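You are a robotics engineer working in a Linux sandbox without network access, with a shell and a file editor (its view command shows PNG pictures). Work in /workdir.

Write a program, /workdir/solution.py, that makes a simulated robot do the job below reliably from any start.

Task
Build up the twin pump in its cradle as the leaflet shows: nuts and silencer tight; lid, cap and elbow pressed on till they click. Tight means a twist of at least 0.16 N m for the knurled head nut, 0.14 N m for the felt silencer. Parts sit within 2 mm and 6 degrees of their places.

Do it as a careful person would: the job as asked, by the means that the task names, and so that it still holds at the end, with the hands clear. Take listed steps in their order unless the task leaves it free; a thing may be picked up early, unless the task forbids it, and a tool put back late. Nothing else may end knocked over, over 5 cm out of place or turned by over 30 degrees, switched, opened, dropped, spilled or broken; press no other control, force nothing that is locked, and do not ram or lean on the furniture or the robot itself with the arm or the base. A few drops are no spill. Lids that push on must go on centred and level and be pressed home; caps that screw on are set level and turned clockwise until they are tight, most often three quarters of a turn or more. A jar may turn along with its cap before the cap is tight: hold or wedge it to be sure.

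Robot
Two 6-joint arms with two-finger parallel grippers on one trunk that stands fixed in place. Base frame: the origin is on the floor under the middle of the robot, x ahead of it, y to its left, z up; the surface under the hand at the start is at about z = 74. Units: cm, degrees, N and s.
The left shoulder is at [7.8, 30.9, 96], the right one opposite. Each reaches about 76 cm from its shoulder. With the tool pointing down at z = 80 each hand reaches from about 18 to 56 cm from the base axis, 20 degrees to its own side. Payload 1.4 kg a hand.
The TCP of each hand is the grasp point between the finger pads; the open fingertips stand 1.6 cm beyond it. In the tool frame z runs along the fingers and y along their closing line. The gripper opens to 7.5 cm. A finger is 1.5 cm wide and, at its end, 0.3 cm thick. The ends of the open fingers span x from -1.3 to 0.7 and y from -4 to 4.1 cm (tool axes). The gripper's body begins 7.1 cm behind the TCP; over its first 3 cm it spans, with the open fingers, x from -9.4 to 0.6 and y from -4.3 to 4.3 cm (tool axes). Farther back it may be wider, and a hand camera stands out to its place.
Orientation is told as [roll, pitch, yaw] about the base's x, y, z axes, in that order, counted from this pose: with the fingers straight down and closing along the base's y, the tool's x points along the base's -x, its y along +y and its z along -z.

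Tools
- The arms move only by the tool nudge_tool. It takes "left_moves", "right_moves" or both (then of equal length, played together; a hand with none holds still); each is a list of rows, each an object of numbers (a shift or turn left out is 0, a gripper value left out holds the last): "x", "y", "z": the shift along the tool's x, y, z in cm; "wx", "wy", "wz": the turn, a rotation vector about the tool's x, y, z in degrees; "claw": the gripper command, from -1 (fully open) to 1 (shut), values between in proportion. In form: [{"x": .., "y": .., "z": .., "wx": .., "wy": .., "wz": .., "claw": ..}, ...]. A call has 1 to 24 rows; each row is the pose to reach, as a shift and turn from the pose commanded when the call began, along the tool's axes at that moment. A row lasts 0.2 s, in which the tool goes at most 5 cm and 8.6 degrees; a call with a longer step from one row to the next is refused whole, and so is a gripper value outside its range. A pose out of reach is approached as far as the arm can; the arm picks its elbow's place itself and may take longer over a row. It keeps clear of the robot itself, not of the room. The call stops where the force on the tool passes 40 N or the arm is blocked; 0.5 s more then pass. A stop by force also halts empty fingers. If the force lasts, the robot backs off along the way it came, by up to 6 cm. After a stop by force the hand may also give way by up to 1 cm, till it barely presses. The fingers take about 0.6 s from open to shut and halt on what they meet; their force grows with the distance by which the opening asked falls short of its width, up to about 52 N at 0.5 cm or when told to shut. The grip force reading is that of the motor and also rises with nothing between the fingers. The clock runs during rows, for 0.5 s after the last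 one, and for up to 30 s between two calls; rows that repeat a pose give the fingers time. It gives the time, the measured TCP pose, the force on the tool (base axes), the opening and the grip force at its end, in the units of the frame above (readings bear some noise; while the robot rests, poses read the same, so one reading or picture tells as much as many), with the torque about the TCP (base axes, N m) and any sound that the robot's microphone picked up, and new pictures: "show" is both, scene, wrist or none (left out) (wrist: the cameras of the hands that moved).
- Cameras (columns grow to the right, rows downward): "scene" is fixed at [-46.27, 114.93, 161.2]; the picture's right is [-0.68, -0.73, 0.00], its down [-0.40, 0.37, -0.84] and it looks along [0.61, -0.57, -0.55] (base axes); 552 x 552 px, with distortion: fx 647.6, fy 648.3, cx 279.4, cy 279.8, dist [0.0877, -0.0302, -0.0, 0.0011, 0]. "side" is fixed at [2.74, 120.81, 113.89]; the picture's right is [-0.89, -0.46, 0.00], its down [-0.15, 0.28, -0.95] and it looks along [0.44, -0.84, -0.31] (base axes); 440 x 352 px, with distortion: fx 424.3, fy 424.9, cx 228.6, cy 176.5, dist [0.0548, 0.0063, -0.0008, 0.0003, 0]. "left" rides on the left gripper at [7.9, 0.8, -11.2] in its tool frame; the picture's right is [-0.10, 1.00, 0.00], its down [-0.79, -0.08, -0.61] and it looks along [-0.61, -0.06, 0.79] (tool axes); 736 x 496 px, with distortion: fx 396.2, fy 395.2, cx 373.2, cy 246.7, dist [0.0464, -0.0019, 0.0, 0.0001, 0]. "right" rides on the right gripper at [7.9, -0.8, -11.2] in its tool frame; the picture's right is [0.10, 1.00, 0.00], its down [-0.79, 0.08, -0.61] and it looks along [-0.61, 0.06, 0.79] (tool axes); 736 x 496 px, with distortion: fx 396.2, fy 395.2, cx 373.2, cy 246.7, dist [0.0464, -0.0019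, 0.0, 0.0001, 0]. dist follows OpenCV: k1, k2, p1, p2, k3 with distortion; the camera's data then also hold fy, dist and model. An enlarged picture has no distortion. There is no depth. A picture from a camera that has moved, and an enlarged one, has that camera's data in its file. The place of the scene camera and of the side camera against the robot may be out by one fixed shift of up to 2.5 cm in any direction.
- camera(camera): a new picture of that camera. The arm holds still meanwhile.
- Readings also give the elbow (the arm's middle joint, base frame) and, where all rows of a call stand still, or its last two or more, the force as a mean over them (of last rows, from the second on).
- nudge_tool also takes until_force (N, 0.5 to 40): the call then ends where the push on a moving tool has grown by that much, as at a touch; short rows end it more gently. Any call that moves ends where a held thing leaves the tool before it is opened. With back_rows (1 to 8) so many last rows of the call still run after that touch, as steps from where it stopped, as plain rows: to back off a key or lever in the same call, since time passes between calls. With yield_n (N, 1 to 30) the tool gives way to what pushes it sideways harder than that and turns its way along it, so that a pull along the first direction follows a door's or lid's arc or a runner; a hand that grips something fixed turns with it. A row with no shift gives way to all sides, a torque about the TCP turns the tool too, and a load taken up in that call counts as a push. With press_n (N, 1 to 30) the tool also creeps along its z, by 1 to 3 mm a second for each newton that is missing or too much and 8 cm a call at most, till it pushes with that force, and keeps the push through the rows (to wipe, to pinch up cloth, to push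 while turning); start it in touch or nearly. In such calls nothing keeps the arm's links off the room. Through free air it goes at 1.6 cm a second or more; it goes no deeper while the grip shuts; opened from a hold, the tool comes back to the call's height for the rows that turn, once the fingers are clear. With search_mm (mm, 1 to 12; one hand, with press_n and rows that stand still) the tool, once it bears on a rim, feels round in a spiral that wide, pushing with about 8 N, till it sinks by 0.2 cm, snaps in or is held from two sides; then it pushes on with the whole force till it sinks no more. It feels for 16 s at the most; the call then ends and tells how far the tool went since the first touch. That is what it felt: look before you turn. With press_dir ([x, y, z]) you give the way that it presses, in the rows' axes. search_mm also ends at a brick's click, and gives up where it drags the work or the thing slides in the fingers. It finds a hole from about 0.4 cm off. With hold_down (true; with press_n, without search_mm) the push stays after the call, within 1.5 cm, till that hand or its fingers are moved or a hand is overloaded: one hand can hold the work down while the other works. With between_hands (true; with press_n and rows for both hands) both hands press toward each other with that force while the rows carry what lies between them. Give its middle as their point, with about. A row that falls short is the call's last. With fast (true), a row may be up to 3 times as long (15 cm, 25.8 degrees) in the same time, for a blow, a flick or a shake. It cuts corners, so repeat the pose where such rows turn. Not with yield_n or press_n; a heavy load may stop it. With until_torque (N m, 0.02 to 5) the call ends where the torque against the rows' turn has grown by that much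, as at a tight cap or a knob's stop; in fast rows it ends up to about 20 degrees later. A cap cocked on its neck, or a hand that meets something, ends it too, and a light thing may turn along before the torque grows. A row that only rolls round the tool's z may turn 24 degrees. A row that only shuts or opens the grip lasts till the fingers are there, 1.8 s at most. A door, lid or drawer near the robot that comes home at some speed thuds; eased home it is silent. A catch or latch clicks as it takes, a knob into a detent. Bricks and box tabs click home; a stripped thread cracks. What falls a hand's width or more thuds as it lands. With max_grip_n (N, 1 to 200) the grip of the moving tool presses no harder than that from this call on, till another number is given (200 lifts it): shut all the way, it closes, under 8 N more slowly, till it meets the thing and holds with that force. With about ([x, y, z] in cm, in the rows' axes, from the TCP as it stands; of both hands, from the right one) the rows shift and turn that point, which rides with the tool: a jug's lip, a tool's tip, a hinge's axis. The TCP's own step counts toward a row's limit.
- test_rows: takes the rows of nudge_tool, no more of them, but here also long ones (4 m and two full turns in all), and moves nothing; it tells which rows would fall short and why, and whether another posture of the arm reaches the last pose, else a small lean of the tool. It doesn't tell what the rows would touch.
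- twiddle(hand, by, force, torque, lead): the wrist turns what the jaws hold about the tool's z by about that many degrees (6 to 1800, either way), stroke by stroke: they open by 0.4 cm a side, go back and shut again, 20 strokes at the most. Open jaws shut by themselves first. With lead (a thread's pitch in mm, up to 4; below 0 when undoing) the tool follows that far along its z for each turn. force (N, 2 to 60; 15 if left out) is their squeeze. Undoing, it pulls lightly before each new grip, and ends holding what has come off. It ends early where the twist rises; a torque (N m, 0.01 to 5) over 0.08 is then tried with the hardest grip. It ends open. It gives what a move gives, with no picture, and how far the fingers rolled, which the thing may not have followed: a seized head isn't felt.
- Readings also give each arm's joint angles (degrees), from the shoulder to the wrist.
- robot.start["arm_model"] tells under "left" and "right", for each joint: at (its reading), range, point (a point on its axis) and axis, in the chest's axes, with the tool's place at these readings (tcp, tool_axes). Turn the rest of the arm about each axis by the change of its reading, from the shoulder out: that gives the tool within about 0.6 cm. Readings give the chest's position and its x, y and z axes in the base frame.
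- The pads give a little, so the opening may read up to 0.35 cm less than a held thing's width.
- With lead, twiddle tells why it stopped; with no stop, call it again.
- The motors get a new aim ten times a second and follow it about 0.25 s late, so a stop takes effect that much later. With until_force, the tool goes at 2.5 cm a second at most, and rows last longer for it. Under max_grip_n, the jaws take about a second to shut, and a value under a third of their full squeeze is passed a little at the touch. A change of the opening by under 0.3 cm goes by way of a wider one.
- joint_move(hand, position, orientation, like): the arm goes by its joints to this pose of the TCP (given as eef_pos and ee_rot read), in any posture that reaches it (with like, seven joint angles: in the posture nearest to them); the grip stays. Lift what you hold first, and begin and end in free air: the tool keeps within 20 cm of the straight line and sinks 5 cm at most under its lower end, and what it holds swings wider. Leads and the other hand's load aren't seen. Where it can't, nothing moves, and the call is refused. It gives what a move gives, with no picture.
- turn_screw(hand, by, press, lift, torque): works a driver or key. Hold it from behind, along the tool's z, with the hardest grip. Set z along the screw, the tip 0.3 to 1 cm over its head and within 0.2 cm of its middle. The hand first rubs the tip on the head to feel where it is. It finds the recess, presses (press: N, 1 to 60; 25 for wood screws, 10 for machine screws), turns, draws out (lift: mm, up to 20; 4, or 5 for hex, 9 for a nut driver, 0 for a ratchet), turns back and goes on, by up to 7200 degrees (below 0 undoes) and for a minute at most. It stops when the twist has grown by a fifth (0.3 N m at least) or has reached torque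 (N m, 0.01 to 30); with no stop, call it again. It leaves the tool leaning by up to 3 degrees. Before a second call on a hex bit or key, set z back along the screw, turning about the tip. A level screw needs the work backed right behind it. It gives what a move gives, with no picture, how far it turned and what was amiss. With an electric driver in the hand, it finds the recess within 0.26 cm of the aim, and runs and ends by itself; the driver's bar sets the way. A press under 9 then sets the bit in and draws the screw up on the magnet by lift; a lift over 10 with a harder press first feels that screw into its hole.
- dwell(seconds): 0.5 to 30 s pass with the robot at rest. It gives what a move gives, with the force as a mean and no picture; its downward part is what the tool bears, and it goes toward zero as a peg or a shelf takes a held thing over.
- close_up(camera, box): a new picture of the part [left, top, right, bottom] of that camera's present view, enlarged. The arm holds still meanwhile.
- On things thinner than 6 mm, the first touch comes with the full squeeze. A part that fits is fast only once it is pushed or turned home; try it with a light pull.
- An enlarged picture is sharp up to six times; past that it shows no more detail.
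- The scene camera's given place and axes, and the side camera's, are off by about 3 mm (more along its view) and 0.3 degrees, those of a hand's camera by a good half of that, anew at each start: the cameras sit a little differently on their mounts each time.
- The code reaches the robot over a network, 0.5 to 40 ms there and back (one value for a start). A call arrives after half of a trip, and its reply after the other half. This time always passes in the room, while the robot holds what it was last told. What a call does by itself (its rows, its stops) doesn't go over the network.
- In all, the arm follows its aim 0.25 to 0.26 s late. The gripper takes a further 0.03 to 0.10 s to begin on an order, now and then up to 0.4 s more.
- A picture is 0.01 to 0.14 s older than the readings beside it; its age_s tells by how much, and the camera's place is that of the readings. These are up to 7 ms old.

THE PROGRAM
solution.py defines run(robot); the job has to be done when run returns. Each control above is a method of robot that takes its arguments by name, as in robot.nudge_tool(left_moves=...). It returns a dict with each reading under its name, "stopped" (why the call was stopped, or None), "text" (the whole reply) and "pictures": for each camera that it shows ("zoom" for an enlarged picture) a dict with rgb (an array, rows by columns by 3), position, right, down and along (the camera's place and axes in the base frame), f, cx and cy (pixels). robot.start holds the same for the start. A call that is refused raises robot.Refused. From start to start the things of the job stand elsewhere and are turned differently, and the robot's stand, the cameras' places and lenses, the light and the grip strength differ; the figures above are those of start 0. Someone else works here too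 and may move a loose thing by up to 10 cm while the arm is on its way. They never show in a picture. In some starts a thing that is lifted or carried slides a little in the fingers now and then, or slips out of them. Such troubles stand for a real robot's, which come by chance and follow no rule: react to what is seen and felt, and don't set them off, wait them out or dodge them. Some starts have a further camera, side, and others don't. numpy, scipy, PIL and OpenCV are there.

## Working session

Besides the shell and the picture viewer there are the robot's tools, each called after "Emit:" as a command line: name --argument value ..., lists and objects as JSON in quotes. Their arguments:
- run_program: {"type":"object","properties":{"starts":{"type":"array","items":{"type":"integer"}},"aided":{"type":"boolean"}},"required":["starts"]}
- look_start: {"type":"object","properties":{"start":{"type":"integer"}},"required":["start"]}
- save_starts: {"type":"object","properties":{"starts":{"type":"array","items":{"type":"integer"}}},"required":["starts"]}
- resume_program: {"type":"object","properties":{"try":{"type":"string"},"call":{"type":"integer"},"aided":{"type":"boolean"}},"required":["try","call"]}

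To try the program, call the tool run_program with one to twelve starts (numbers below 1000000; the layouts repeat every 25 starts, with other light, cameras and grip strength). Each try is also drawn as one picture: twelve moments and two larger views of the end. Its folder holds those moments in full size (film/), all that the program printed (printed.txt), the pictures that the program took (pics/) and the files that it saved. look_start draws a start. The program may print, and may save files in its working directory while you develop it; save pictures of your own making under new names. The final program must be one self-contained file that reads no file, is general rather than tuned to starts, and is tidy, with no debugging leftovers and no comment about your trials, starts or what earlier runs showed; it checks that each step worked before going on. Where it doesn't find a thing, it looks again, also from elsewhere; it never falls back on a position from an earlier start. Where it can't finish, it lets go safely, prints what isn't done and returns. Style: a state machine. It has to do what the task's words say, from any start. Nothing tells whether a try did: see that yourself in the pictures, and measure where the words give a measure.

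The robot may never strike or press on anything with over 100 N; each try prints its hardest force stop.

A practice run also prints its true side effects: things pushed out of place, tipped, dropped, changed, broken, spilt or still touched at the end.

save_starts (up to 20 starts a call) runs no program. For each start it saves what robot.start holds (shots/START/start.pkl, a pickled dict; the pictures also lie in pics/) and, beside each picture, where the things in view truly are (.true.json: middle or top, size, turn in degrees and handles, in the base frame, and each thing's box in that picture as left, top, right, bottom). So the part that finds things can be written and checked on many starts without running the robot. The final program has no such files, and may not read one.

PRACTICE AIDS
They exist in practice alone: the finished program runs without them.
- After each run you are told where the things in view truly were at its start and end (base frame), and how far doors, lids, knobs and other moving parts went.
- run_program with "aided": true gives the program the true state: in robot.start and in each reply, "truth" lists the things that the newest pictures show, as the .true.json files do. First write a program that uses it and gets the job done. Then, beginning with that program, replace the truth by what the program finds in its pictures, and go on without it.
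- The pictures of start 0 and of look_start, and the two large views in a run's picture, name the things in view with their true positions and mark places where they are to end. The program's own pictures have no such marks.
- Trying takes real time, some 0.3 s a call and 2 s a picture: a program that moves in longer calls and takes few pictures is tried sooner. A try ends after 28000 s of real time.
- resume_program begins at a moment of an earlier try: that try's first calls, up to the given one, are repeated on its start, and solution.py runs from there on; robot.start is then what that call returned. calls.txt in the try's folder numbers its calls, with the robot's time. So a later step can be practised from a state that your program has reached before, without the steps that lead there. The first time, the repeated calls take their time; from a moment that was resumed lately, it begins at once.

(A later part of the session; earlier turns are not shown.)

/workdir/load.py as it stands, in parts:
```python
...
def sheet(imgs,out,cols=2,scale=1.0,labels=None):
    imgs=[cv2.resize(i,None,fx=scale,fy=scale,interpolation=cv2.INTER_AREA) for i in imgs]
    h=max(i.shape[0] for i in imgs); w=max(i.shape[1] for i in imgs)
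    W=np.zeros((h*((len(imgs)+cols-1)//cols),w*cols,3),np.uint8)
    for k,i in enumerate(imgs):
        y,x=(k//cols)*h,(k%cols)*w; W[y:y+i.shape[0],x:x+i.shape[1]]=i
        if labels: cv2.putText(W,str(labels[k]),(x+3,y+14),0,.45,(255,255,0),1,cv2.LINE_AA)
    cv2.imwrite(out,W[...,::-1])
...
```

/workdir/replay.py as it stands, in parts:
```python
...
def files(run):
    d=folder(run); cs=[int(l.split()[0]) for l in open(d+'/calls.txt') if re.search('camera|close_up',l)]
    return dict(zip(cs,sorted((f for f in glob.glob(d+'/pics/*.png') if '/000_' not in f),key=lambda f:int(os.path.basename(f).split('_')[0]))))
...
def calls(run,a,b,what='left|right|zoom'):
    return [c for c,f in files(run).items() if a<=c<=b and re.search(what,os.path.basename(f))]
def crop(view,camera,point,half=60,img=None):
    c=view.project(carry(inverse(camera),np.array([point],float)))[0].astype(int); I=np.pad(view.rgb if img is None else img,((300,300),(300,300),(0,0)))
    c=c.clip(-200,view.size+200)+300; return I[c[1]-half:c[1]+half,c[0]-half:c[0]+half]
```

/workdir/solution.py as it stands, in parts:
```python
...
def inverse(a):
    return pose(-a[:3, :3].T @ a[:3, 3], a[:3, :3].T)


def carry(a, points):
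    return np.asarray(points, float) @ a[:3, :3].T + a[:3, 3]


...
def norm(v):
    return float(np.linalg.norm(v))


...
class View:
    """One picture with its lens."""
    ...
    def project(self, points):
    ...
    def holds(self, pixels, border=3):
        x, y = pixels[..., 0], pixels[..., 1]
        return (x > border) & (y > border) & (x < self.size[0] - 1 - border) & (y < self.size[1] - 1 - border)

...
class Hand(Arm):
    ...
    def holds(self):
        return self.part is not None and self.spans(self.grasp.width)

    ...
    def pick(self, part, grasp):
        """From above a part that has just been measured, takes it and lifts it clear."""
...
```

Emit:
run_program --starts '[231,232,233,234,235,236,237,238,239,240,241,242]'

```text
start 231: the program ran to its end; ended at 2053 s after 1576 calls; force stops 0; side effects: none; picture: runs/038_start231/film.png
truly, at the start (base frame, cm): twin cylinder sleeve middle [30.4, 34.6, 75.6], turned 161.0 degrees; pegged valve plate middle [70.1, 45.1, 74.8], turned 144.0 degrees; reed valve middle [51.8, 12.5, 74.4], turned 2.0 degrees; head gasket middle [40.4, 62.9, 75.8], turned -91.0 degrees; black intake head middle [71.8, 63.2, 75.1], turned -62.0 degrees; twin cylinder sleeve middle [65.5, 26.4, 75.6], turned 95.0 degrees; pegged valve plate middle [36.5, -19.3, 74.8], turned 162.0 degrees; reed valve middle [49.4, -30.6, 74.4], turned 138.0 degrees; head gasket middle [57.0, -21.0, 75.8], turned -90.0 degrees; silver outlet head middle [42.6, -2.3, 75.1], turned 110.0 degrees; copper link pipe middle [29.0, 21.0, 76.4], turned -90.0 degrees; twin pump capacitor middle [35.7, 56.3, 77.6], turned -117.0 degrees; knurled head nut middle [49.0, 41.5, 74.7], turned 25.0 degrees;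 knurled head nut middle [52.0, 70.9, 74.7], turned -121.0 degrees; knurled head nut middle [51.0, -6.9, 74.7], turned -93.0 degrees; knurled head nut middle [32.9, 4.9, 74.7], turned 51.0 degrees
truly, at the end (base frame, cm): twin cylinder sleeve middle [42.9, 27.1, 86.6], turned 132.0 degrees; pegged valve plate middle [42.9, 15.1, 89.0], turned 90.0 degrees; head gasket middle [43.0, 27.1, 89.3], turned -90.0 degrees; black intake head middle [43.0, 27.1, 90.6], turned -90.0 degrees; twin cylinder sleeve middle [42.9, 15.1, 86.6], turned 95.0 degrees; pegged valve plate middle [43.0, 27.1, 89.0], turned -90.0 degrees; head gasket middle [42.9, 15.1, 89.3], turned 90.0 degrees; silver outlet head middle [43.0, 15.1, 90.6], turned -90.0 degrees; copper link pipe middle [43.0, 21.1, 92.9], turned -89.0 degrees; twin pump capacitor middle [48.9, 21.0, 85.7], turned -116.0 degrees; knurled head nut middle [39.5, 27.1, 92.4], turned 71.0 degrees; knurled head nut middle [39.5, 15.1, 92.4], turned -106.0 degrees; knurled head nut middle [46.3, 15.1, 92.4], turned -102.0 degrees; knurled head nut middle [46.3, 27.1, 92.4], turned 102.0 degrees; felt silencer middle [43.0, 28.3, 93.8], turned 167.0 degrees; outlet elbow middle [43.0, 13.4, 92.4], turned -89.0 degrees
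The pump is built up.

start 232: the program ran to its end; ended at 1960 s after 1593 calls; force stops 0; side effects: none; picture: runs/038_start232/film.png
truly, at the start (base frame, cm): twin cylinder sleeve middle [57.5, 40.1, 75.6], turned 168.0 degrees; pegged valve plate middle [37.6, 54.0, 74.8], turned -83.0 degrees; reed valve middle [64.4, 43.2, 74.4], turned 40.0 degrees; head gasket middle [40.5, 63.0, 75.8], turned -90.0 degrees; black intake head middle [56.2, 62.5, 75.1], turned -112.0 degrees; twin cylinder sleeve middle [69.0, 32.6, 75.6], turned -149.0 degrees; pegged valve plate middle [66.1, 16.4, 74.8], turned -123.0 degrees; reed valve middle [54.6, 6.8, 74.4], turned 121.0 degrees; head gasket middle [56.7, -21.0, 75.8], turned -92.0 degrees; silver outlet head middle [38.4, -16.8, 75.1], turned -5.0 degrees; copper link pipe middle [29.0, 21.0, 76.4], turned -90.0 degrees; twin pump capacitor middle [48.2, 71.5, 77.6], turned 145.0 degrees; knurled head nut middle [27.7, 45.7, 74.7], turned 4.0 degrees; knurled head nut middle [50.0, 45.9, 74.7], turned 87.0 degrees; knurled head nut middle [23.2, -20.2, 74.7], turned -39.0 degrees; knurled head nut middle [63.5, -5.1, 74.7], turned 112.0 degrees
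truly, at the end (base frame, cm): twin cylinder sleeve middle [43.0, 27.1, 86.6], turned 153.0 degrees; pegged valve plate middle [43.0, 27.1, 89.0], turned -90.0 degrees; reed valve middle [43.0, 15.1, 89.6], turned 90.0 degrees; head gasket middle [43.1, 27.1, 89.3], turned -90.0 degrees; black intake head middle [43.1, 27.1, 90.6], turned -90.0 degrees; twin cylinder sleeve middle [42.9, 15.0, 86.6], turned -164.0 degrees; pegged valve plate middle [43.0, 15.1, 89.0], turned -90.0 degrees; head gasket middle [43.0, 15.0, 89.3], turned -90.0 degrees; silver outlet head middle [43.0, 15.1, 90.6], turned -91.0 degrees; copper link pipe middle [43.0, 21.2, 92.9], turned -90.0 degrees; twin pump capacitor middle [48.9, 21.0, 85.7], turned 85.0 degrees; knurled head nut middle [46.4, 27.0, 92.4], turned -26.0 degrees; knurled head nut middle [39.6, 27.1, 92.4], turned 88.0 degrees; knurled head nut middle [46.4, 15.0, 92.4], turned -3.0 degrees; knurled head nut middle [39.6, 15.1, 92.4], turned -127.0 degrees; felt silencer middle [43.1, 28.3, 93.8], turned 137.0 degrees
The pump is built up.

start 233: the program ran to its end; ended at 2228 s after 1783 calls; force stops 0; side effects: none; picture: runs/038_start233/film.png
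truly, at the start (base frame, cm): twin cylinder sleeve middle [52.2, -7.8, 75.6], turned -137.0 degrees; pegged valve plate middle [40.6, -8.2, 74.8], turned 153.0 degrees; reed valve middle [31.0, -0.1, 74.4], turned -32.0 degrees; head gasket middle [40.5, 13.0, 75.8], turned -90.0 degrees; black intake head middle [73.3, -8.4, 75.1], turned 26.0 degrees; twin cylinder sleeve middle [22.3, -70.5, 75.6], turned -163.0 degrees; pegged valve plate middle [37.4, -49.1, 74.8], turned -20.0 degrees; reed valve middle [45.7, -54.0, 74.4], turned 73.0 degrees; head gasket middle [57.0, -71.0, 75.8], turned -90.0 degrees; silver outlet head middle [56.4, -49.8, 75.1], turned 28.0 degrees; copper link pipe middle [29.0, -29.0, 76.4], turned -90.0 degrees; twin pump capacitor middle [64.4, -9.5, 77.6], turned 99.0 degrees; knurled head nut middle [54.8, 6.9, 74.7], turned 78.0 degrees; knurled head nut middle [61.0, 21.4, 74.7], turned 151.0 degrees; knurled head nut middle [44.4, -77.8, 74.7], turned 63.0 degrees; knurled head nut middle [27.4, -47.0, 74.7], turned 9.0 degrees
truly, at the end (base frame, cm): twin cylinder sleeve middle [42.9, -35.0, 86.6], turned -168.0 degrees; pegged valve plate middle [43.0, -22.9, 89.0], turned 90.0 degrees; reed valve middle [43.0, -22.9, 89.6], turned -90.0 degrees; head gasket middle [42.9, -22.9, 89.3], turned -91.0 degrees; black intake head middle [43.0, -22.9, 90.6], turned -90.0 degrees; twin cylinder sleeve middle [42.9, -23.0, 86.6], turned -88.0 degrees; pegged valve plate middle [43.0, -34.9, 89.0], turned -91.0 degrees; reed valve middle [43.0, -35.0, 89.6], turned 89.0 degrees; head gasket middle [42.9, -34.9, 89.3], turned -91.0 degrees; silver outlet head middle [43.0, -34.9, 90.6], turned -91.0 degrees; copper link pipe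 middle [43.0, -28.9, 92.9], turned -90.0 degrees; twin pump capacitor middle [48.9, -29.0, 85.7], turned 85.0 degrees; knurled head nut middle [39.6, -23.0, 92.4], turned 139.0 degrees; knurled head nut middle [39.5, -35.0, 92.4], turned 166.0 degrees; knurled head nut middle [46.3, -35.0, 92.4], turned 59.0 degrees; knurled head nut middle [46.4, -23.0, 92.4], turned 57.0 degrees
The pump is built up.

start 234: the program ran to its end; ended at 2026 s after 1578 calls; force stops 0; side effects: none; picture: runs/038_start234/film.png
truly, at the start (base frame, cm): twin cylinder sleeve middle [56.5, 38.0, 75.6], turned 141.0 degrees; pegged valve plate middle [68.2, 32.0, 74.8], turned -21.0 degrees; reed valve middle [33.1, 14.3, 74.4], turned 110.0 degrees; head gasket middle [40.5, 63.0, 75.8], turned -90.0 degrees; black intake head middle [58.4, 60.1, 75.1], turned 30.0 degrees; twin cylinder sleeve middle [52.8, -5.6, 75.6], turned -167.0 degrees; pegged valve plate middle [57.5, 4.8, 74.8], turned 159.0 degrees; reed valve middle [36.4, -28.8, 74.4], turned 132.0 degrees; head gasket middle [57.0, -21.0, 75.8], turned -90.0 degrees; silver outlet head middle [37.2, 0.2, 75.1], turned 167.0 degrees; copper link pipe middle [29.0, 21.0, 76.4], turned -90.0 degrees; twin pump capacitor middle [58.9, 69.3, 77.6], turned -18.0 degrees; knurled head nut middle [25.7, 46.7, 74.7], turned -179.0 degrees; knurled head nut middle [47.5, 75.8, 74.7], turned 155.0 degrees; knurled head nut middle [38.7, -11.2, 74.7], turned 141.0 degrees; knurled head nut middle [24.6, -27.0, 74.7], turned 82.0 degrees
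truly, at the end (base frame, cm): twin cylinder sleeve middle [43.0, 27.0, 86.6], turned -114.0 degrees; pegged valve plate middle [42.9, 15.1, 89.0], turned -90.0 degrees; reed valve middle [42.9, 15.1, 89.6], turned -90.0 degrees; head gasket middle [43.0, 27.0, 89.3], turned -91.0 degrees; black intake head middle [43.1, 27.1, 90.6], turned -90.0 degrees; twin cylinder sleeve middle [43.0, 15.0, 86.6], turned 177.0 degrees; pegged valve plate middle [43.0, 27.0, 89.0], turned 89.0 degrees; reed valve middle [43.0, 27.0, 89.6], turned -91.0 degrees; head gasket middle [42.9, 15.1, 89.3], turned 90.0 degrees; silver outlet head middle [43.0, 15.1, 90.6], turned -90.0 degrees; copper link pipe middle [43.0, 21.1, 92.9], turned -90.0 degrees; twin pump capacitor middle [48.9, 21.0, 85.7], turned -48.0 degrees; knurled head nut middle [46.4, 27.0, 92.4], turned 136.0 degrees; knurled head nut middle [39.5, 15.1, 92.4], turned 169.0 degrees; knurled head nut middle [39.6, 27.1, 92.4], turned 122.0 degrees; knurled head nut middle [46.3, 15.0, 92.4], turned 130.0 degrees
The pump is built up.

start 235: the program ran to its end; ended at 1974 s after 1558 calls; force stops 0; side effects: none; picture: runs/038_start235/film.png
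truly, at the start (base frame, cm): twin cylinder sleeve middle [56.8, 59.5, 75.6], turned -133.0 degrees; pegged valve plate middle [56.3, 27.7, 74.8], turned 133.0 degrees; reed valve middle [29.6, 44.8, 74.4], turned 56.0 degrees; head gasket middle [35.5, 68.0, 75.8], turned -90.0 degrees; black intake head middle [50.7, 74.6, 75.1], turned 179.0 degrees; twin cylinder sleeve middle [52.0, 14.6, 75.6], turned 4.0 degrees; pegged valve plate middle [37.1, 1.8, 74.8], turned -48.0 degrees; reed valve middle [19.2, 5.4, 74.4], turned -163.0 degrees; head gasket middle [52.0, -16.0, 75.8], turned -90.0 degrees; silver outlet head middle [41.2, -26.7, 75.1], turned -150.0 degrees; copper link pipe middle [24.0, 26.0, 76.4], turned -90.0 degrees; twin pump capacitor middle [59.4, 51.6, 77.6], turned -144.0 degrees; knurled head nut middle [59.1, 37.1, 74.7], turned -160.0 degrees; knurled head nut middle [47.2, 60.4, 74.7], turned 117.0 degrees; knurled head nut middle [31.0, -14.1, 74.7], turned 140.0 degrees; knurled head nut middle [53.4, -24.6, 74.7], turned 127.0 degrees
truly, at the end (base frame, cm): twin cylinder sleeve middle [37.9, 20.1, 86.6], turned -148.0 degrees; pegged valve plate middle [37.9, 20.1, 89.0], turned 89.0 degrees; head gasket middle [38.0, 32.1, 89.3], turned -90.0 degrees; black intake head middle [38.1, 32.1, 90.6], turned -90.0 degrees; twin cylinder sleeve middle [38.0, 32.1, 86.6], turned -25.0 degrees; pegged valve plate middle [38.0, 32.1, 89.0], turned -90.0 degrees; head gasket middle [37.9, 20.1, 89.3], turned -91.0 degrees; silver outlet head middle [38.0, 20.1, 90.6], turned -90.0 degrees; copper link pipe middle [38.0, 26.1, 92.9], turned -90.0 degrees; twin pump capacitor middle [43.9, 26.0, 85.7], turned -173.0 degrees; knurled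 head nut middle [41.3, 20.0, 92.4], turned -81.0 degrees; knurled head nut middle [34.6, 32.1, 92.4], turned 57.0 degrees; knurled head nut middle [41.4, 32.0, 92.4], turned -84.0 degrees; knurled head nut middle [34.5, 20.1, 92.4], turned -53.0 degrees; felt silencer middle [38.1, 33.3, 93.8], turned 33.0 degrees; outlet elbow middle [37.9, 18.4, 92.4], turned -91.0 degrees
The pump is built up.

start 236: the program ran to its end; ended at 1997 s after 1571 calls; force stops 0; side effects: none; picture: runs/038_start236/film.png
truly, at the start (base frame, cm): twin cylinder sleeve middle [63.3, 41.7, 75.6], turned -175.0 degrees; pegged valve plate middle [69.5, 26.0, 74.8], turned 2.0 degrees; reed valve middle [33.0, 45.0, 74.4], turned 19.0 degrees; head gasket middle [40.9, 68.0, 75.8], turned -89.0 degrees; black intake head middle [42.6, 49.4, 75.1], turned -24.0 degrees; twin cylinder sleeve middle [56.2, -7.2, 75.6], turned -49.0 degrees; pegged valve plate middle [42.3, 4.8, 74.8], turned 129.0 degrees; reed valve middle [61.4, 28.0, 74.4], turned -42.0 degrees; head gasket middle [57.0, -16.0, 75.8], turned -90.0 degrees; silver outlet head middle [44.5, -7.7, 75.1], turned 152.0 degrees; copper link pipe middle [29.0, 26.0, 76.4], turned -90.0 degrees; twin pump capacitor middle [44.1, 76.9, 77.6], turned 69.0 degrees; knurled head nut middle [26.8, 55.6, 74.7], turned 131.0 degrees; knurled head nut middle [42.8, 58.4, 74.7], turned -152.0 degrees; knurled head nut middle [56.2, 10.3, 74.7], turned 149.0 degrees; knurled head nut middle [29.1, -2.1, 74.7], turned -115.0 degrees
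truly, at the end (base frame, cm): twin cylinder sleeve middle [42.9, 20.0, 86.6], turned -175.0 degrees; pegged valve plate middle [43.0, 20.1, 89.0], turned 90.0 degrees; reed valve middle [43.0, 32.0, 89.6], turned -91.0 degrees; head gasket middle [43.0, 32.0, 89.3], turned -90.0 degrees; black intake head middle [43.0, 32.1, 90.6], turned -90.0 degrees; twin cylinder sleeve middle [42.9, 32.0, 86.6], turned 25.0 degrees; pegged valve plate middle [43.0, 32.0, 89.0], turned 90.0 degrees; head gasket middle [42.9, 20.1, 89.3], turned -90.0 degrees; silver outlet head middle [43.0, 20.1, 90.6], turned -90.0 degrees; copper link pipe middle [43.0, 26.1, 92.9], turned -90.0 degrees; twin pump capacitor middle [48.9, 26.0, 85.7], turned 68.0 degrees; knurled head nut middle [46.3, 20.0, 92.4], turned 52.0 degrees; knurled head nut middle [39.6, 32.0, 92.4], turned -122.0 degrees; knurled head nut middle [39.5, 20.0, 92.4], turned -152.0 degrees; knurled head nut middle [46.4, 32.0, 92.4], turned -42.0 degrees; felt silencer middle [43.0, 33.3, 93.8], turned 21.0 degrees
The pump is built up.

start 237: the program ran to its end; ended at 1988 s after 1549 calls; force stops 0; side effects: none; picture: runs/038_start237/film.png
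truly, at the start (base frame, cm): twin cylinder sleeve middle [66.1, 27.6, 75.6], turned -150.0 degrees; pegged valve plate middle [38.1, 39.9, 74.8], turned -95.0 degrees; reed valve middle [32.2, 54.1, 74.4], turned 56.0 degrees; head gasket middle [40.5, 63.0, 75.8], turned -90.0 degrees; black intake head middle [67.9, 60.0, 75.1], turned -64.0 degrees; twin cylinder sleeve middle [33.5, 2.4, 75.6], turned -66.0 degrees; pegged valve plate middle [50.6, 1.9, 74.8], turned -106.0 degrees; reed valve middle [54.0, -6.7, 74.4], turned -178.0 degrees; head gasket middle [57.0, -21.0, 75.8], turned -90.0 degrees; silver outlet head middle [43.7, -15.0, 75.1], turned -50.0 degrees; copper link pipe middle [29.0, 21.0, 76.4], turned -90.0 degrees; twin pump capacitor middle [56.2, 20.4, 77.6], turned -44.0 degrees; knurled head nut middle [50.7, 41.1, 74.7], turned 125.0 degrees; knurled head nut middle [51.3, 36.8, 74.7], turned -65.0 degrees; knurled head nut middle [62.4, -11.5, 74.7], turned 178.0 degrees; knurled head nut middle [40.5, 4.5, 74.7], turned -41.0 degrees
truly, at the end (base frame, cm): twin cylinder sleeve middle [42.9, 15.0, 86.6], turned -149.0 degrees; pegged valve plate middle [43.0, 27.0, 89.0], turned -90.0 degrees; reed valve middle [43.0, 27.0, 89.6], turned 90.0 degrees; head gasket middle [43.0, 27.1, 89.3], turned -91.0 degrees; black intake head middle [43.1, 27.1, 90.6], turned -91.0 degrees; twin cylinder sleeve middle [43.1, 27.0, 86.6], turned -20.0 degrees; head gasket middle [42.9, 15.1, 89.3], turned -91.0 degrees; silver outlet head middle [43.0, 15.1, 90.6], turned -91.0 degrees; copper link pipe middle [43.0, 21.0, 92.9], turned -90.0 degrees; twin pump capacitor middle [48.9, 21.0, 85.7], turned -59.0 degrees; knurled head nut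 middle [39.6, 27.1, 92.4], turned 135.0 degrees; knurled head nut middle [46.4, 15.0, 92.4], turned -124.0 degrees; knurled head nut middle [39.6, 15.1, 92.4], turned -89.0 degrees; knurled head nut middle [46.4, 27.0, 92.4], turned 20.0 degrees; felt silencer middle [43.1, 28.3, 93.8], turned -166.0 degrees; outlet elbow middle [43.0, 13.3, 92.4], turned -89.0 degrees
take: the nut is no longer there
The pump is built up.

start 238: the program ran to its end; ended at 2142 s after 1715 calls; force stops 0; side effects: none; picture: runs/038_start238/film.png
truly, at the start (base frame, cm): twin cylinder sleeve middle [62.2, 37.2, 75.6], turned -80.0 degrees; pegged valve plate middle [49.0, 40.5, 74.8], turned 24.0 degrees; reed valve middle [32.9, 19.6, 74.4], turned 68.0 degrees; head gasket middle [40.5, 63.0, 75.8], turned -90.0 degrees; black intake head middle [63.2, 51.1, 75.1], turned -4.0 degrees; twin cylinder sleeve middle [46.5, -35.7, 75.6], turned 161.0 degrees; pegged valve plate middle [56.8, 4.5, 74.8], turned -75.0 degrees; reed valve middle [56.9, 24.3, 74.4], turned 6.0 degrees; head gasket middle [57.0, -21.0, 75.8], turned -90.0 degrees; silver outlet head middle [43.0, -6.2, 75.1], turned -179.0 degrees; copper link pipe middle [29.0, 21.0, 76.4], turned -90.0 degrees; twin pump capacitor middle [68.8, 20.3, 77.6], turned -103.0 degrees; knurled head nut middle [56.3, 34.3, 74.7], turned 154.0 degrees; knurled head nut middle [73.7, 58.7, 74.7], turned 150.0 degrees; knurled head nut middle [42.4, 2.6, 74.7], turned -173.0 degrees; knurled head nut middle [56.6, 19.0, 74.7], turned 68.0 degrees
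truly, at the end (base frame, cm): twin cylinder sleeve middle [42.9, 27.0, 86.6], turned -95.0 degrees; pegged valve plate middle [43.0, 27.1, 89.0], turned -90.0 degrees; reed valve middle [42.9, 15.1, 89.6], turned -90.0 degrees; head gasket middle [42.9, 27.1, 89.3], turned -90.0 degrees; black intake head middle [43.0, 27.1, 90.6], turned -90.0 degrees; twin cylinder sleeve middle [42.9, 15.0, 86.6], turned -79.0 degrees; reed valve middle [42.9, 27.1, 89.6], turned -90.0 degrees; head gasket middle [42.9, 15.1, 89.3], turned 90.0 degrees; silver outlet head middle [43.0, 15.1, 90.6], turned -90.0 degrees; copper link pipe middle [43.0, 21.1, 92.9], turned -89.0 degrees; twin pump capacitor middle [48.9, 21.0, 85.7], turned -41.0 degrees; knurled head nut middle [39.5, 27.0, 92.4], turned -71.0 degrees; knurled head nut middle [39.5, 15.0, 92.4], turned -179.0 degrees; knurled head nut middle [46.3, 27.0, 92.4], turned -155.0 degrees; knurled head nut middle [46.3, 15.0, 92.4], turned -73.0 degrees; felt silencer middle [43.0, 28.3, 93.8], turned 123.0 degrees
The pump is built up.

start 239: the program ran to its end; ended at 1918 s after 1479 calls; force stops 0; side effects: none; picture: runs/038_start239/film.png
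truly, at the start (base frame, cm): twin cylinder sleeve middle [20.4, 58.8, 75.6], turned 68.0 degrees; pegged valve plate middle [55.6, 44.2, 74.8], turned -109.0 degrees; reed valve middle [52.6, 22.2, 74.4], turned 143.0 degrees; head gasket middle [35.5, 68.0, 75.8], turned -90.0 degrees; black intake head middle [71.6, 48.2, 75.1], turned 11.0 degrees; twin cylinder sleeve middle [59.9, 19.9, 75.6], turned 16.0 degrees; pegged valve plate middle [41.3, 6.2, 74.8], turned -67.0 degrees; reed valve middle [31.2, 5.9, 74.4], turned -8.0 degrees; head gasket middle [52.2, -16.0, 75.8], turned -93.0 degrees; silver outlet head middle [33.7, -11.3, 75.1], turned -91.0 degrees; copper link pipe middle [24.0, 26.0, 76.4], turned -90.0 degrees; twin pump capacitor middle [40.4, 49.1, 77.6], turned 155.0 degrees; knurled head nut middle [44.8, 79.1, 74.7], turned 104.0 degrees; knurled head nut middle [39.8, 58.8, 74.7], turned 29.0 degrees; knurled head nut middle [19.3, 4.5, 74.7], turned -152.0 degrees; felt silencer middle [31.9, 42.5, 76.8], turned -137.0 degrees
truly, at the end (base frame, cm): twin cylinder sleeve middle [37.9, 32.0, 86.6], turned 8.0 degrees; pegged valve plate middle [37.9, 20.0, 89.0], turned -90.0 degrees; head gasket middle [37.9, 32.1, 89.3], turned -90.0 degrees; black intake head middle [38.0, 32.1, 90.6], turned -90.0 degrees; twin cylinder sleeve middle [38.0, 20.0, 86.6], turned 2.0 degrees; pegged valve plate middle [38.0, 32.0, 89.0], turned -90.0 degrees; reed valve middle [37.9, 32.0, 89.6], turned 90.0 degrees; head gasket middle [38.0, 20.1, 89.3], turned -90.0 degrees; silver outlet head middle [38.0, 20.1, 90.6], turned -90.0 degrees; copper link pipe middle [38.0, 26.1, 92.9], turned 90.0 degrees; twin pump capacitor middle [43.9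, 26.0, 85.7], turned 109.0 degrees; knurled head nut middle [34.5, 32.0, 92.4], turned 150.0 degrees; knurled head nut middle [41.3, 32.0, 92.4], turned -34.0 degrees; knurled head nut middle [34.5, 20.0, 92.4], turned -44.0 degrees; knurled head nut middle [41.3, 20.0, 92.4], turned -3.0 degrees; felt silencer middle [38.0, 33.3, 93.8], turned -62.0 degrees
take: the gasket is no longer there
The pump is built up.

start 240: the program ran to its end; ended at 1906 s after 1542 calls; force stops 0; side effects: none; picture: runs/038_start240/film.png
truly, at the start (base frame, cm): twin cylinder sleeve middle [59.3, 38.9, 75.6], turned -158.0 degrees; pegged valve plate middle [56.6, 25.7, 74.8], turned -173.0 degrees; reed valve middle [50.1, 5.4, 74.4], turned -166.0 degrees; head gasket middle [40.5, 63.0, 75.8], turned -90.0 degrees; black intake head middle [69.6, 53.3, 75.1], turned 2.0 degrees; twin cylinder sleeve middle [62.0, 6.4, 75.6], turned -79.0 degrees; pegged valve plate middle [29.0, 3.6, 74.8], turned -12.0 degrees; reed valve middle [27.5, -23.2, 74.4], turned -60.0 degrees; head gasket middle [57.0, -21.0, 75.8], turned -90.0 degrees; silver outlet head middle [53.8, -7.2, 75.1], turned 164.0 degrees; copper link pipe middle [29.0, 21.0, 76.4], turned -90.0 degrees; twin pump capacitor middle [64.7, 29.5, 77.6], turned -66.0 degrees; knurled head nut middle [42.5, 38.6, 74.7], turned -84.0 degrees; knurled head nut middle [33.0, 35.1, 74.7], turned 90.0 degrees; knurled head nut middle [36.7, -3.2, 74.7], turned 0.0 degrees; knurled head nut middle [44.8, -15.0, 74.7], turned -166.0 degrees
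truly, at the end (base frame, cm): twin cylinder sleeve middle [43.0, 27.0, 86.6], turned -158.0 degrees; pegged valve plate middle [42.9, 15.0, 89.0], turned 89.0 degrees; head gasket middle [43.1, 27.0, 89.3], turned -91.0 degrees; black intake head middle [43.0, 27.1, 90.6], turned -90.0 degrees; twin cylinder sleeve middle [42.9, 15.0, 86.6], turned -34.0 degrees; pegged valve plate middle [43.0, 27.0, 89.0], turned 89.0 degrees; reed valve middle [42.9, 15.0, 89.6], turned -91.0 degrees; head gasket middle [42.9, 15.1, 89.3], turned -90.0 degrees; silver outlet head middle [42.9, 15.1, 90.6], turned -90.0 degrees; copper link pipe middle [43.0, 21.0, 92.9], turned -90.0 degrees; twin pump capacitor middle [48.9, 21.0, 85.7], turned -83.0 degrees; knurled head nut middle [46.4, 27.0, 92.4], turned -72.0 degrees; knurled head nut middle [46.3, 15.0, 92.4], turned 15.0 degrees; knurled head nut middle [39.6, 27.0, 92.4], turned 105.0 degrees; knurled head nut middle [39.5, 15.0, 92.4], turned -47.0 degrees; felt silencer middle [43.0, 28.3, 93.8], turned 80.0 degrees
The pump is built up.

start 241: the program ran to its end; ended at 2153 s after 1756 calls; force stops 0; side effects: none; picture: runs/038_start241/film.png
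truly, at the start (base frame, cm): twin cylinder sleeve middle [57.9, 62.8, 75.6], turned 125.0 degrees; pegged valve plate middle [65.4, 35.9, 74.8], turned 76.0 degrees; reed valve middle [30.2, 58.9, 74.4], turned 51.0 degrees; head gasket middle [35.5, 68.0, 75.8], turned -90.0 degrees; black intake head middle [72.2, 57.4, 75.1], turned 171.0 degrees; twin cylinder sleeve middle [55.7, 7.5, 75.6], turned 172.0 degrees; pegged valve plate middle [26.6, 10.3, 74.8], turned -76.0 degrees; reed valve middle [22.3, -21.3, 74.4], turned 163.0 degrees; head gasket middle [52.0, -16.0, 75.8], turned -90.0 degrees; silver outlet head middle [35.8, -9.2, 75.1], turned 21.0 degrees; copper link pipe middle [24.0, 26.0, 76.4], turned -90.0 degrees; twin pump capacitor middle [42.3, 54.8, 77.6], turned -102.0 degrees; knurled head nut middle [51.0, 62.3, 74.7], turned -76.0 degrees; knurled head nut middle [55.5, 37.4, 74.7], turned -90.0 degrees; knurled head nut middle [44.5, 3.5, 74.7], turned -14.0 degrees; knurled head nut middle [51.0, 33.5, 74.7], turned 69.0 degrees
truly, at the end (base frame, cm): twin cylinder sleeve middle [37.9, 20.1, 86.6], turned 99.0 degrees; pegged valve plate middle [37.9, 32.1, 89.0], turned 90.0 degrees; reed valve middle [37.9, 32.1, 89.6], turned -91.0 degrees; head gasket middle [37.9, 32.1, 89.3], turned -90.0 degrees; black intake head middle [38.0, 32.1, 90.6], turned -90.0 degrees; twin cylinder sleeve middle [37.9, 32.1, 86.6], turned -170.0 degrees; pegged valve plate middle [37.9, 20.1, 89.0], turned 90.0 degrees; head gasket middle [37.9, 20.0, 89.3], turned 89.0 degrees; silver outlet head middle [37.9, 20.1, 90.6], turned -90.0 degrees; copper link pipe middle [38.0, 26.1, 92.9], turned -90.0 degrees; twin pump capacitor middle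 [43.9, 26.0, 85.7], turned -146.0 degrees; knurled head nut middle [41.3, 20.0, 92.4], turned -170.0 degrees; knurled head nut middle [34.5, 20.1, 92.4], turned -133.0 degrees; knurled head nut middle [41.4, 32.0, 92.4], turned -22.0 degrees; knurled head nut middle [34.6, 32.1, 92.4], turned 175.0 degrees; felt silencer middle [38.0, 33.3, 93.8], turned 137.0 degrees
The pump is built up.

start 242: the program ran to its end; ended at 1993 s after 1602 calls; force stops 0; side effects: none; picture: runs/038_start242/film.png
truly, at the start (base frame, cm): twin cylinder sleeve middle [25.5, -8.5, 75.6], turned -124.0 degrees; pegged valve plate middle [43.2, -8.8, 74.8], turned -43.0 degrees; reed valve middle [52.5, 2.6, 74.4], turned 48.0 degrees; head gasket middle [40.5, 13.0, 75.8], turned -90.0 degrees; black intake head middle [50.4, 24.3, 75.1], turned 64.0 degrees; twin cylinder sleeve middle [50.3, -45.7, 75.6], turned 86.0 degrees; pegged valve plate middle [59.4, -55.3, 74.8], turned -140.0 degrees; reed valve middle [43.1, -51.6, 74.4], turned 120.0 degrees; head gasket middle [57.0, -71.0, 75.8], turned -90.0 degrees; silver outlet head middle [24.2, -63.4, 75.1], turned 162.0 degrees; copper link pipe middle [29.0, -29.0, 76.4], turned -90.0 degrees; twin pump capacitor middle [58.3, -23.7, 77.6], turned 39.0 degrees; knurled head nut middle [61.3, 17.2, 74.7], turned -61.0 degrees; knurled head nut middle [32.8, -11.1, 74.7], turned 137.0 degrees; knurled head nut middle [48.1, -57.7, 74.7], turned 170.0 degrees; knurled head nut middle [53.8, -82.9, 74.7], turned 149.0 degrees
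truly, at the end (base frame, cm): twin cylinder sleeve middle [42.9, -23.0, 86.6], turned 174.0 degrees; pegged valve plate middle [43.0, -22.9, 89.0], turned -90.0 degrees; head gasket middle [43.0, -22.9, 89.3], turned -90.0 degrees; black intake head middle [43.0, -22.9, 90.6], turned -90.0 degrees; twin cylinder sleeve middle [42.9, -35.0, 86.6], turned 99.0 degrees; pegged valve plate middle [42.9, -35.0, 89.0], turned -90.0 degrees; reed valve middle [43.0, -22.9, 89.6], turned 90.0 degrees; head gasket middle [43.0, -34.9, 89.3], turned -90.0 degrees; silver outlet head middle [42.9, -34.9, 90.6], turned -90.0 degrees; copper link pipe middle [42.9, -28.9, 92.9], turned 90.0 degrees; twin pump capacitor middle [48.9, -29.0, 85.7], turned 21.0 degrees; knurled head nut middle [46.3, -35.0, 92.4], turned -128.0 degrees; knurled head nut middle [46.4, -23.0, 92.4], turned 108.0 degrees; knurled head nut middle [39.6, -23.0, 92.4], turned -12.0 degrees; knurled head nut middle [39.5, -35.0, 92.4], turned -103.0 degrees; felt silencer middle [43.0, -21.7, 93.8], turned 34.0 degrees
take: the silver head is not in the fingers
stage: the nut can't be set down here
stage: the nut can't be set down here
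The pump is built up.
```

```bash
cd /workdir; ls runs/038_start231 runs/038_start231/film; cat > scratch/end.py <<'E'
from replay import *
ims=[];labs=[]
for s in range(231,243):
    im=Image.open('runs/038_start%d/film.png'%s); 
    if s==231: print(im.size)
    F=files('038_start%d'%s); cs=[c for c in F if 'zoom' not in F[c]]
    ims.append(cv2.resize(np.array(Image.open(F[max(F)]).convert('RGB')),(736,496))); labs.append(str(s))
sheet(ims,'tmp.png',4,0.52,labs)
E
./py scratch/end.py
```

```text
runs/038_start231:
calls.txt
film
film.png
pics
printed.txt
solution.py

runs/038_start231/film:
00_0s.png
01_56s.png
02_127s.png
03_200s.png
04_315s.png
05_483s.png
06_740s.png
07_912s.png
08_1128s.png
09_1398s.png
10_1725s.png
11_2053s.png
(1280, 1000)
```

View /workdir/tmp.png

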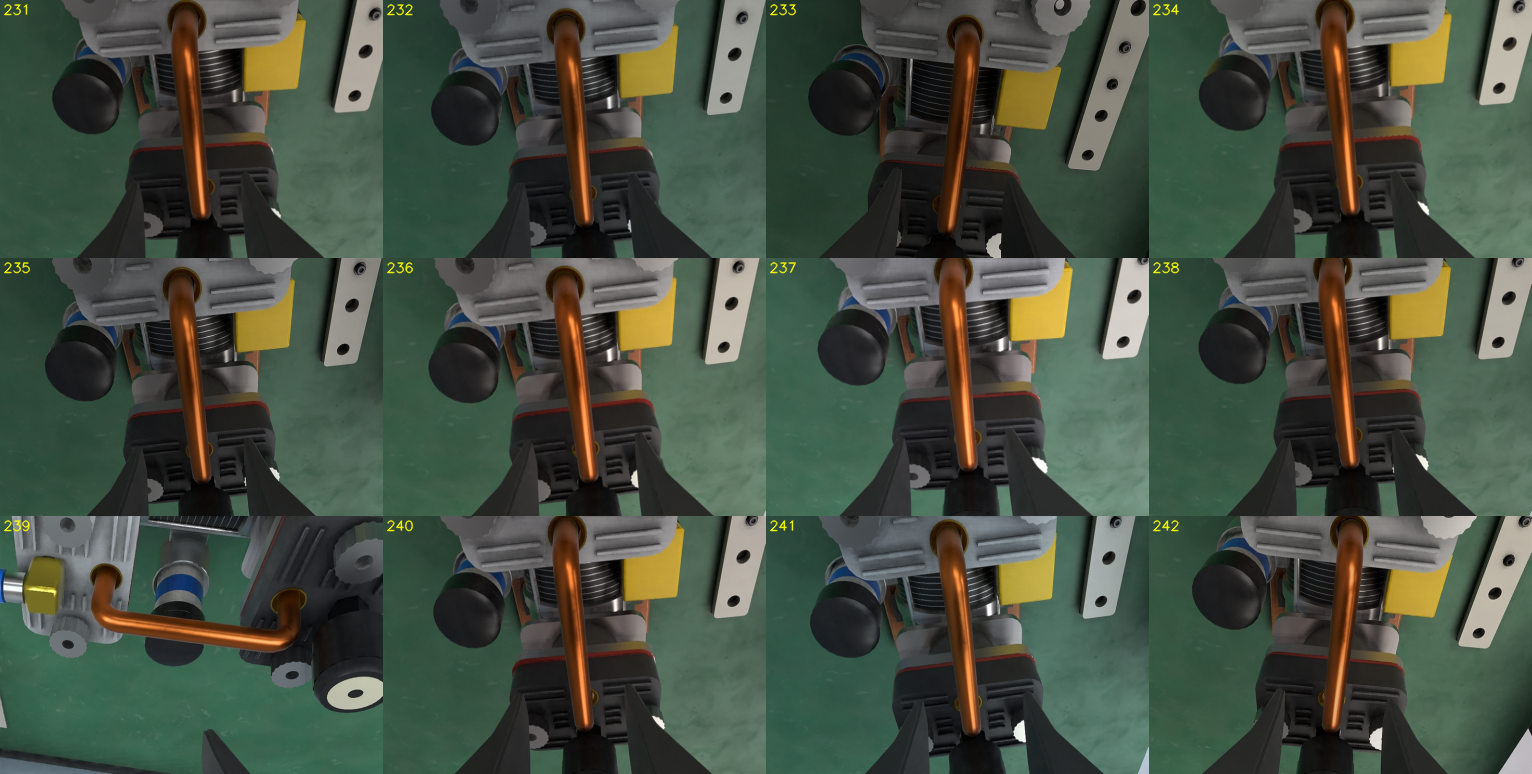

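View /workdir/runs/038_start242/film.png

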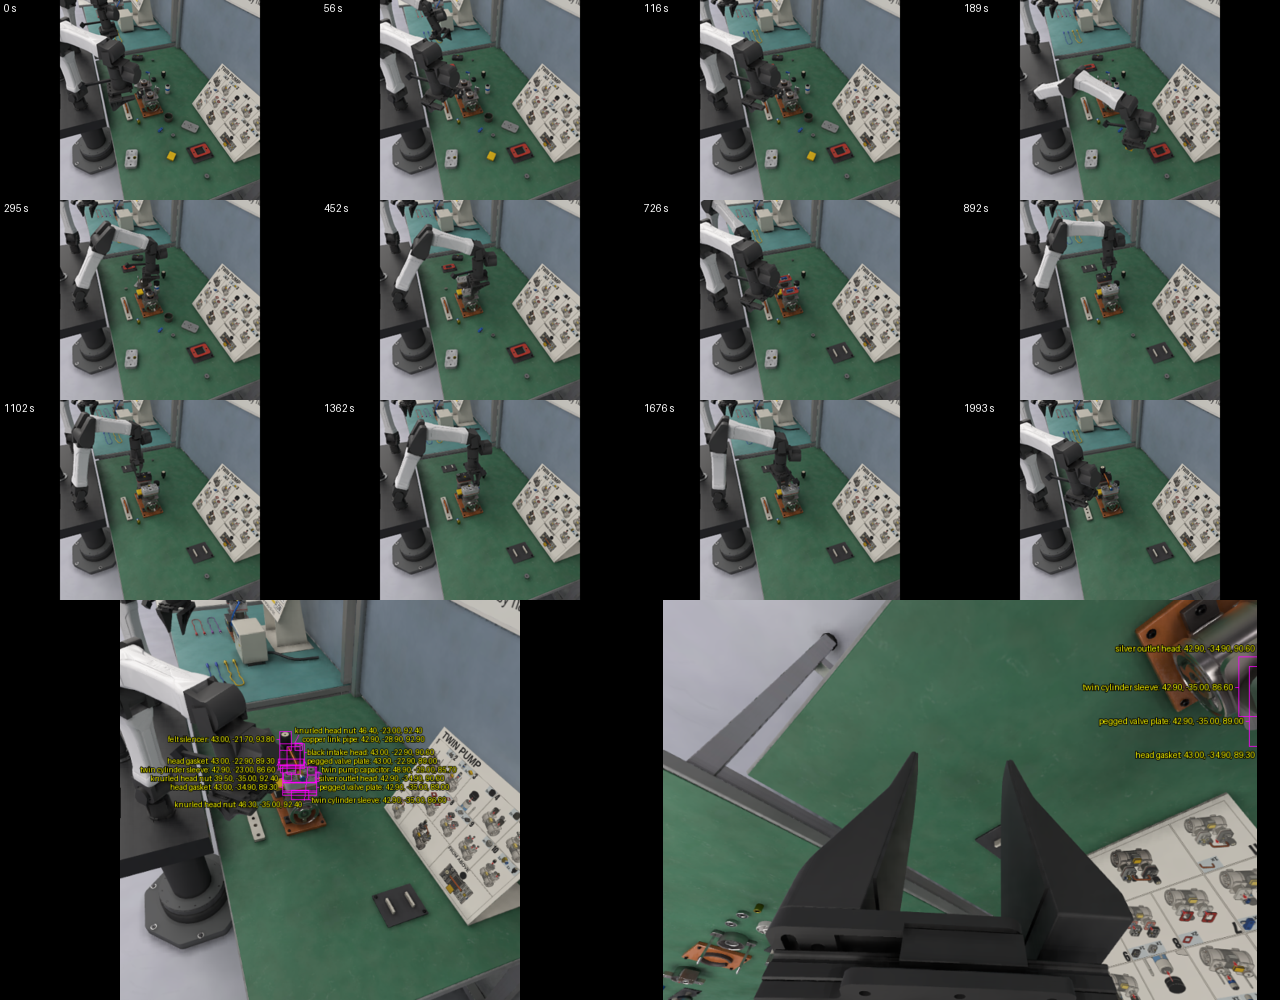

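```bash
cd /workdir; cat > scratch/end2.py <<'E'
from replay import *
P={231:(43,21),232:(43,21),233:(43,-29),234:(43,21),235:(38,26),236:(43,26),237:(43,21),238:(43,21),239:(38,26),240:(43,21),241:(38,26),242:(43,-29)}
ims=[];labs=[]
for s,(x,y) in P.items():
    F=files('038_start%d'%s)
    for c in sorted(F,reverse=True):
        if 'zoom' in F[c]: continue
        p=json.load(open(F[c][:-3]+'json')); p['rgb']=np.array(Image.open(F[c]).convert('RGB')); v=View(p)
        q=carry(inverse(v.stated),np.array([[x,y-7.6,92.4],[x-1,y-3,90]]))
        px=v.project(q)
        if q[0,2]>0 and v.holds(px,30).all():
            ims.append(cv2.resize(crop(v,v.stated,[x-1,y-4,90.5],130),(380,380))); labs.append('%d: %d of %d'%(s,c,max(F))); break
sheet(ims,'tmp.png',4,0.95,labs)
print(open('runs/038_start242/calls.txt').read()[:300])
E
./py scratch/end2.py; cmp solution.py runs/038_start231/solution.py && echo identical; cut -d' ' -f4- runs/038_start2*/calls.txt | sort | uniq -c | sort -rn | head
```

```text
1 1.0 s nudge_tool
2 4.3 s nudge_tool
3 5.1 s joint_move
4 6.4 s nudge_tool
5 6.4 s camera
6 8.0 s nudge_tool
7 8.1 s camera
8 9.1 s nudge_tool
9 11.2 s nudge_tool
10 11.9 s joint_move
11 13.5 s nudge_tool
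12 13.5 s camera
13 15.1 s nudge_tool
14 15.2 s camera
15 18.4 s nudge_tool
16 18.4 s camera
1
identical
  16049 nudge_tool
   2188 close_up
    978 camera
     87 joint_move
```

View /workdir/tmp.png

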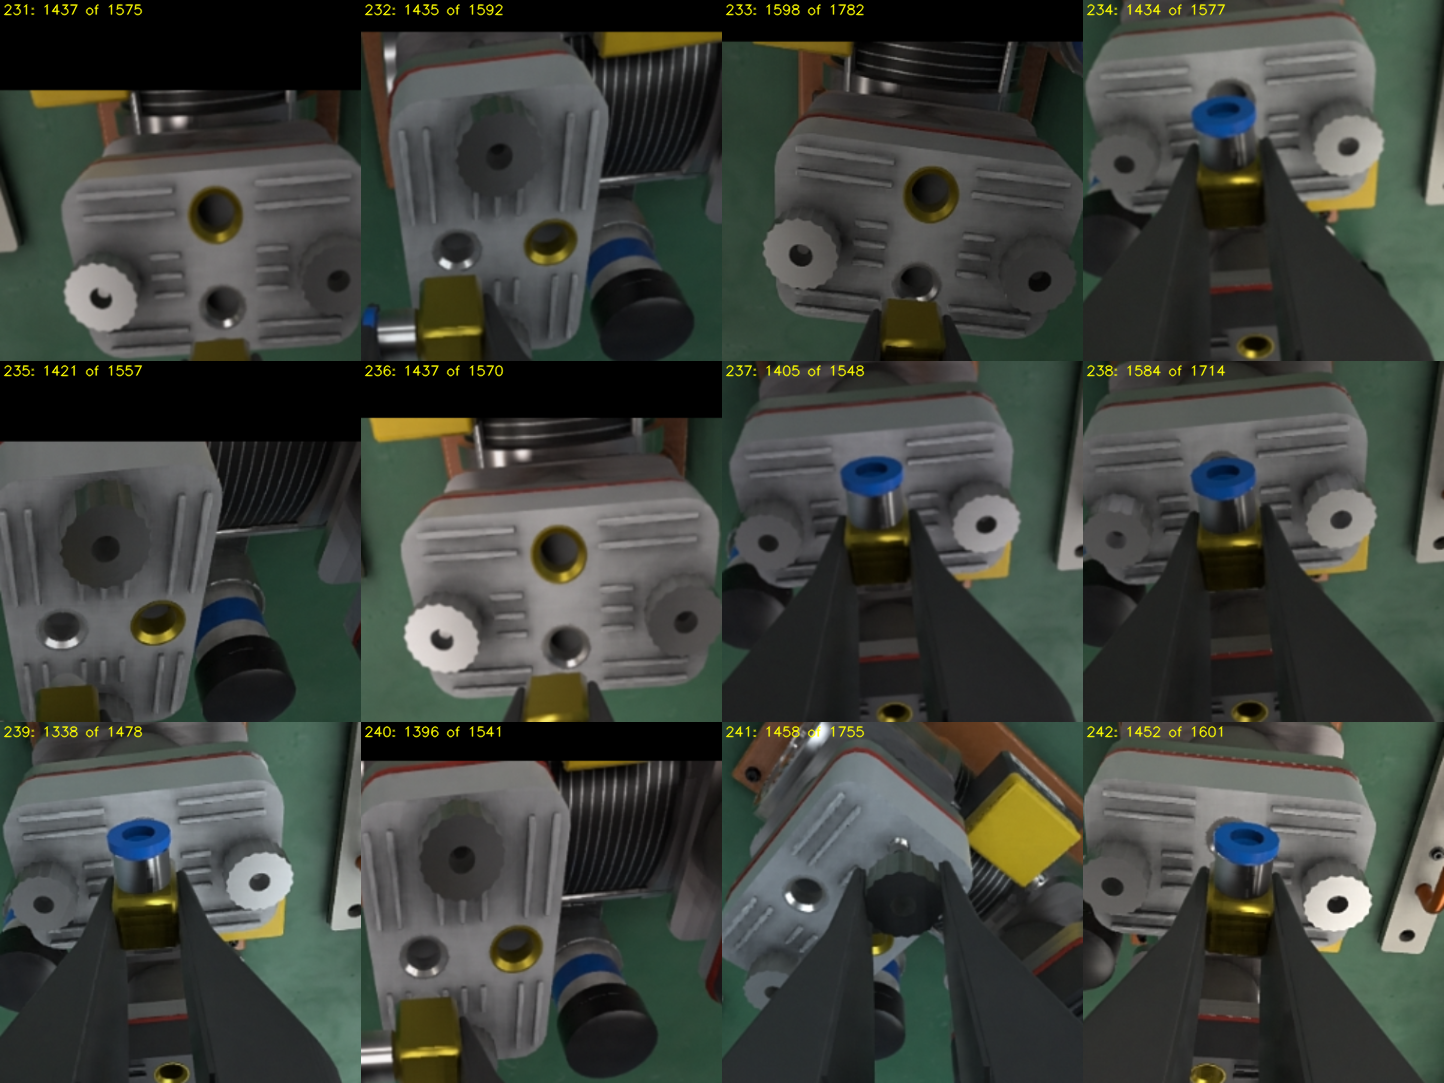

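```bash
cd /workdir; cat > scratch/end3.py <<'E'
from replay import *
P={231:(43,21),232:(43,21),233:(43,-29),234:(43,21),235:(38,26),236:(43,26),237:(43,21),238:(43,21),239:(38,26),240:(43,21),241:(38,26),242:(43,-29)}
ims=[];labs=[]
def load(f):
    p=json.load(open(f[:-3]+'json')); p['rgb']=np.array(Image.open(f).convert('RGB')); return View(p)
for s,(x,y) in P.items():
    F=files('038_start%d'%s)
    for c in sorted(F,reverse=True):
        v=load(F[c]); q=carry(inverse(v.stated),np.array([[x,y-7.6,92.4]]))
        if q[0,2]>0 and v.holds(v.project(q),5).all():
            ims.append(cv2.resize(v.rgb,(300,210))); labs.append('%d: %d of %d'%(s,c,max(F))); break
    d='runs/038_start%d'%s
    im=np.array(Image.open(sorted(glob.glob(d+'/film/*'))[-1]).convert('RGB'))
    f=d+'/pics/000_scene.png'
    if os.path.exists(f): v=load(f); c=v.project(carry(inverse(v.stated),np.array([[x,y,88.]])))[0].astype(int)
    else: c=np.array([250,270])
    ims.append(cv2.resize(im[c[1]-52:c[1]+53,c[0]-75:c[0]+75],(300,210),interpolation=cv2.INTER_CUBIC)); labs.append('end')
sheet(ims,'tmp.png',6,0.9,labs)
E
./py scratch/end3.py
```

```text
(no output)
```

View /workdir/tmp.png

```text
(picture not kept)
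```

```bash
cd /workdir; cmp solution.py runs/038_start231/solution.py && echo identical; cat > scratch/end4.py <<'E'
from replay import *
def load(f):
    p=json.load(open(f[:-3]+'json')); p['rgb']=np.array(Image.open(f).convert('RGB')); return View(p)
ims=[];labs=[]
def show(s,pt,pick,far=30,m=70):
    F=files('038_start%d'%s); hit=[]
    for c in sorted(F):
        p=json.load(open(F[c][:-3]+'json'))
        if 'zoom' not in F[c] or norm(np.array(p['position'])-pt)>far: continue
        v=load(F[c]); q=carry(inverse(v.stated),np.array([pt]))
        if q[0,2]>0 and v.holds(v.project(q),m).all(): hit.append(c)
    print(s,pt,hit[-14:])
    for c in pick(hit): ims.append(cv2.resize(load(F[c]).rgb,(368,248))); labs.append('%d: %d'%(s,c))
    return hit
show(242,[43,-36.6,92.4],lambda h:h[-1:])
show(233,[43,-21.7,93.8],lambda h:h[-1:],m=150)
h=show(242,[24.2,-63.4,75.1],lambda h:h[:6])
F=files('038_start242'); cs=[c for c in F if c>h[:6][-1]][:12]
for c in cs: ims.append(cv2.resize(load(F[c]).rgb,(368,248))); labs.append('242: %d'%c)
sheet(ims,'tmp.png',5,0.85,labs)
E
./py scratch/end4.py
```

```text
identical
242 [43, -36.6, 92.4] [1237, 1251, 1269, 1338, 1362, 1378, 1385, 1393, 1402, 1411, 1421, 1432, 1455, 1469]
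233 [43, -21.7, 93.8] [1060, 1083, 1103, 1112, 1119, 1126, 1133, 1143, 1152, 1161, 1170, 1183, 1638, 1700]
242 [24.2, -63.4, 75.1] [722, 724, 736, 745, 747, 759]
```

View /workdir/tmp.png

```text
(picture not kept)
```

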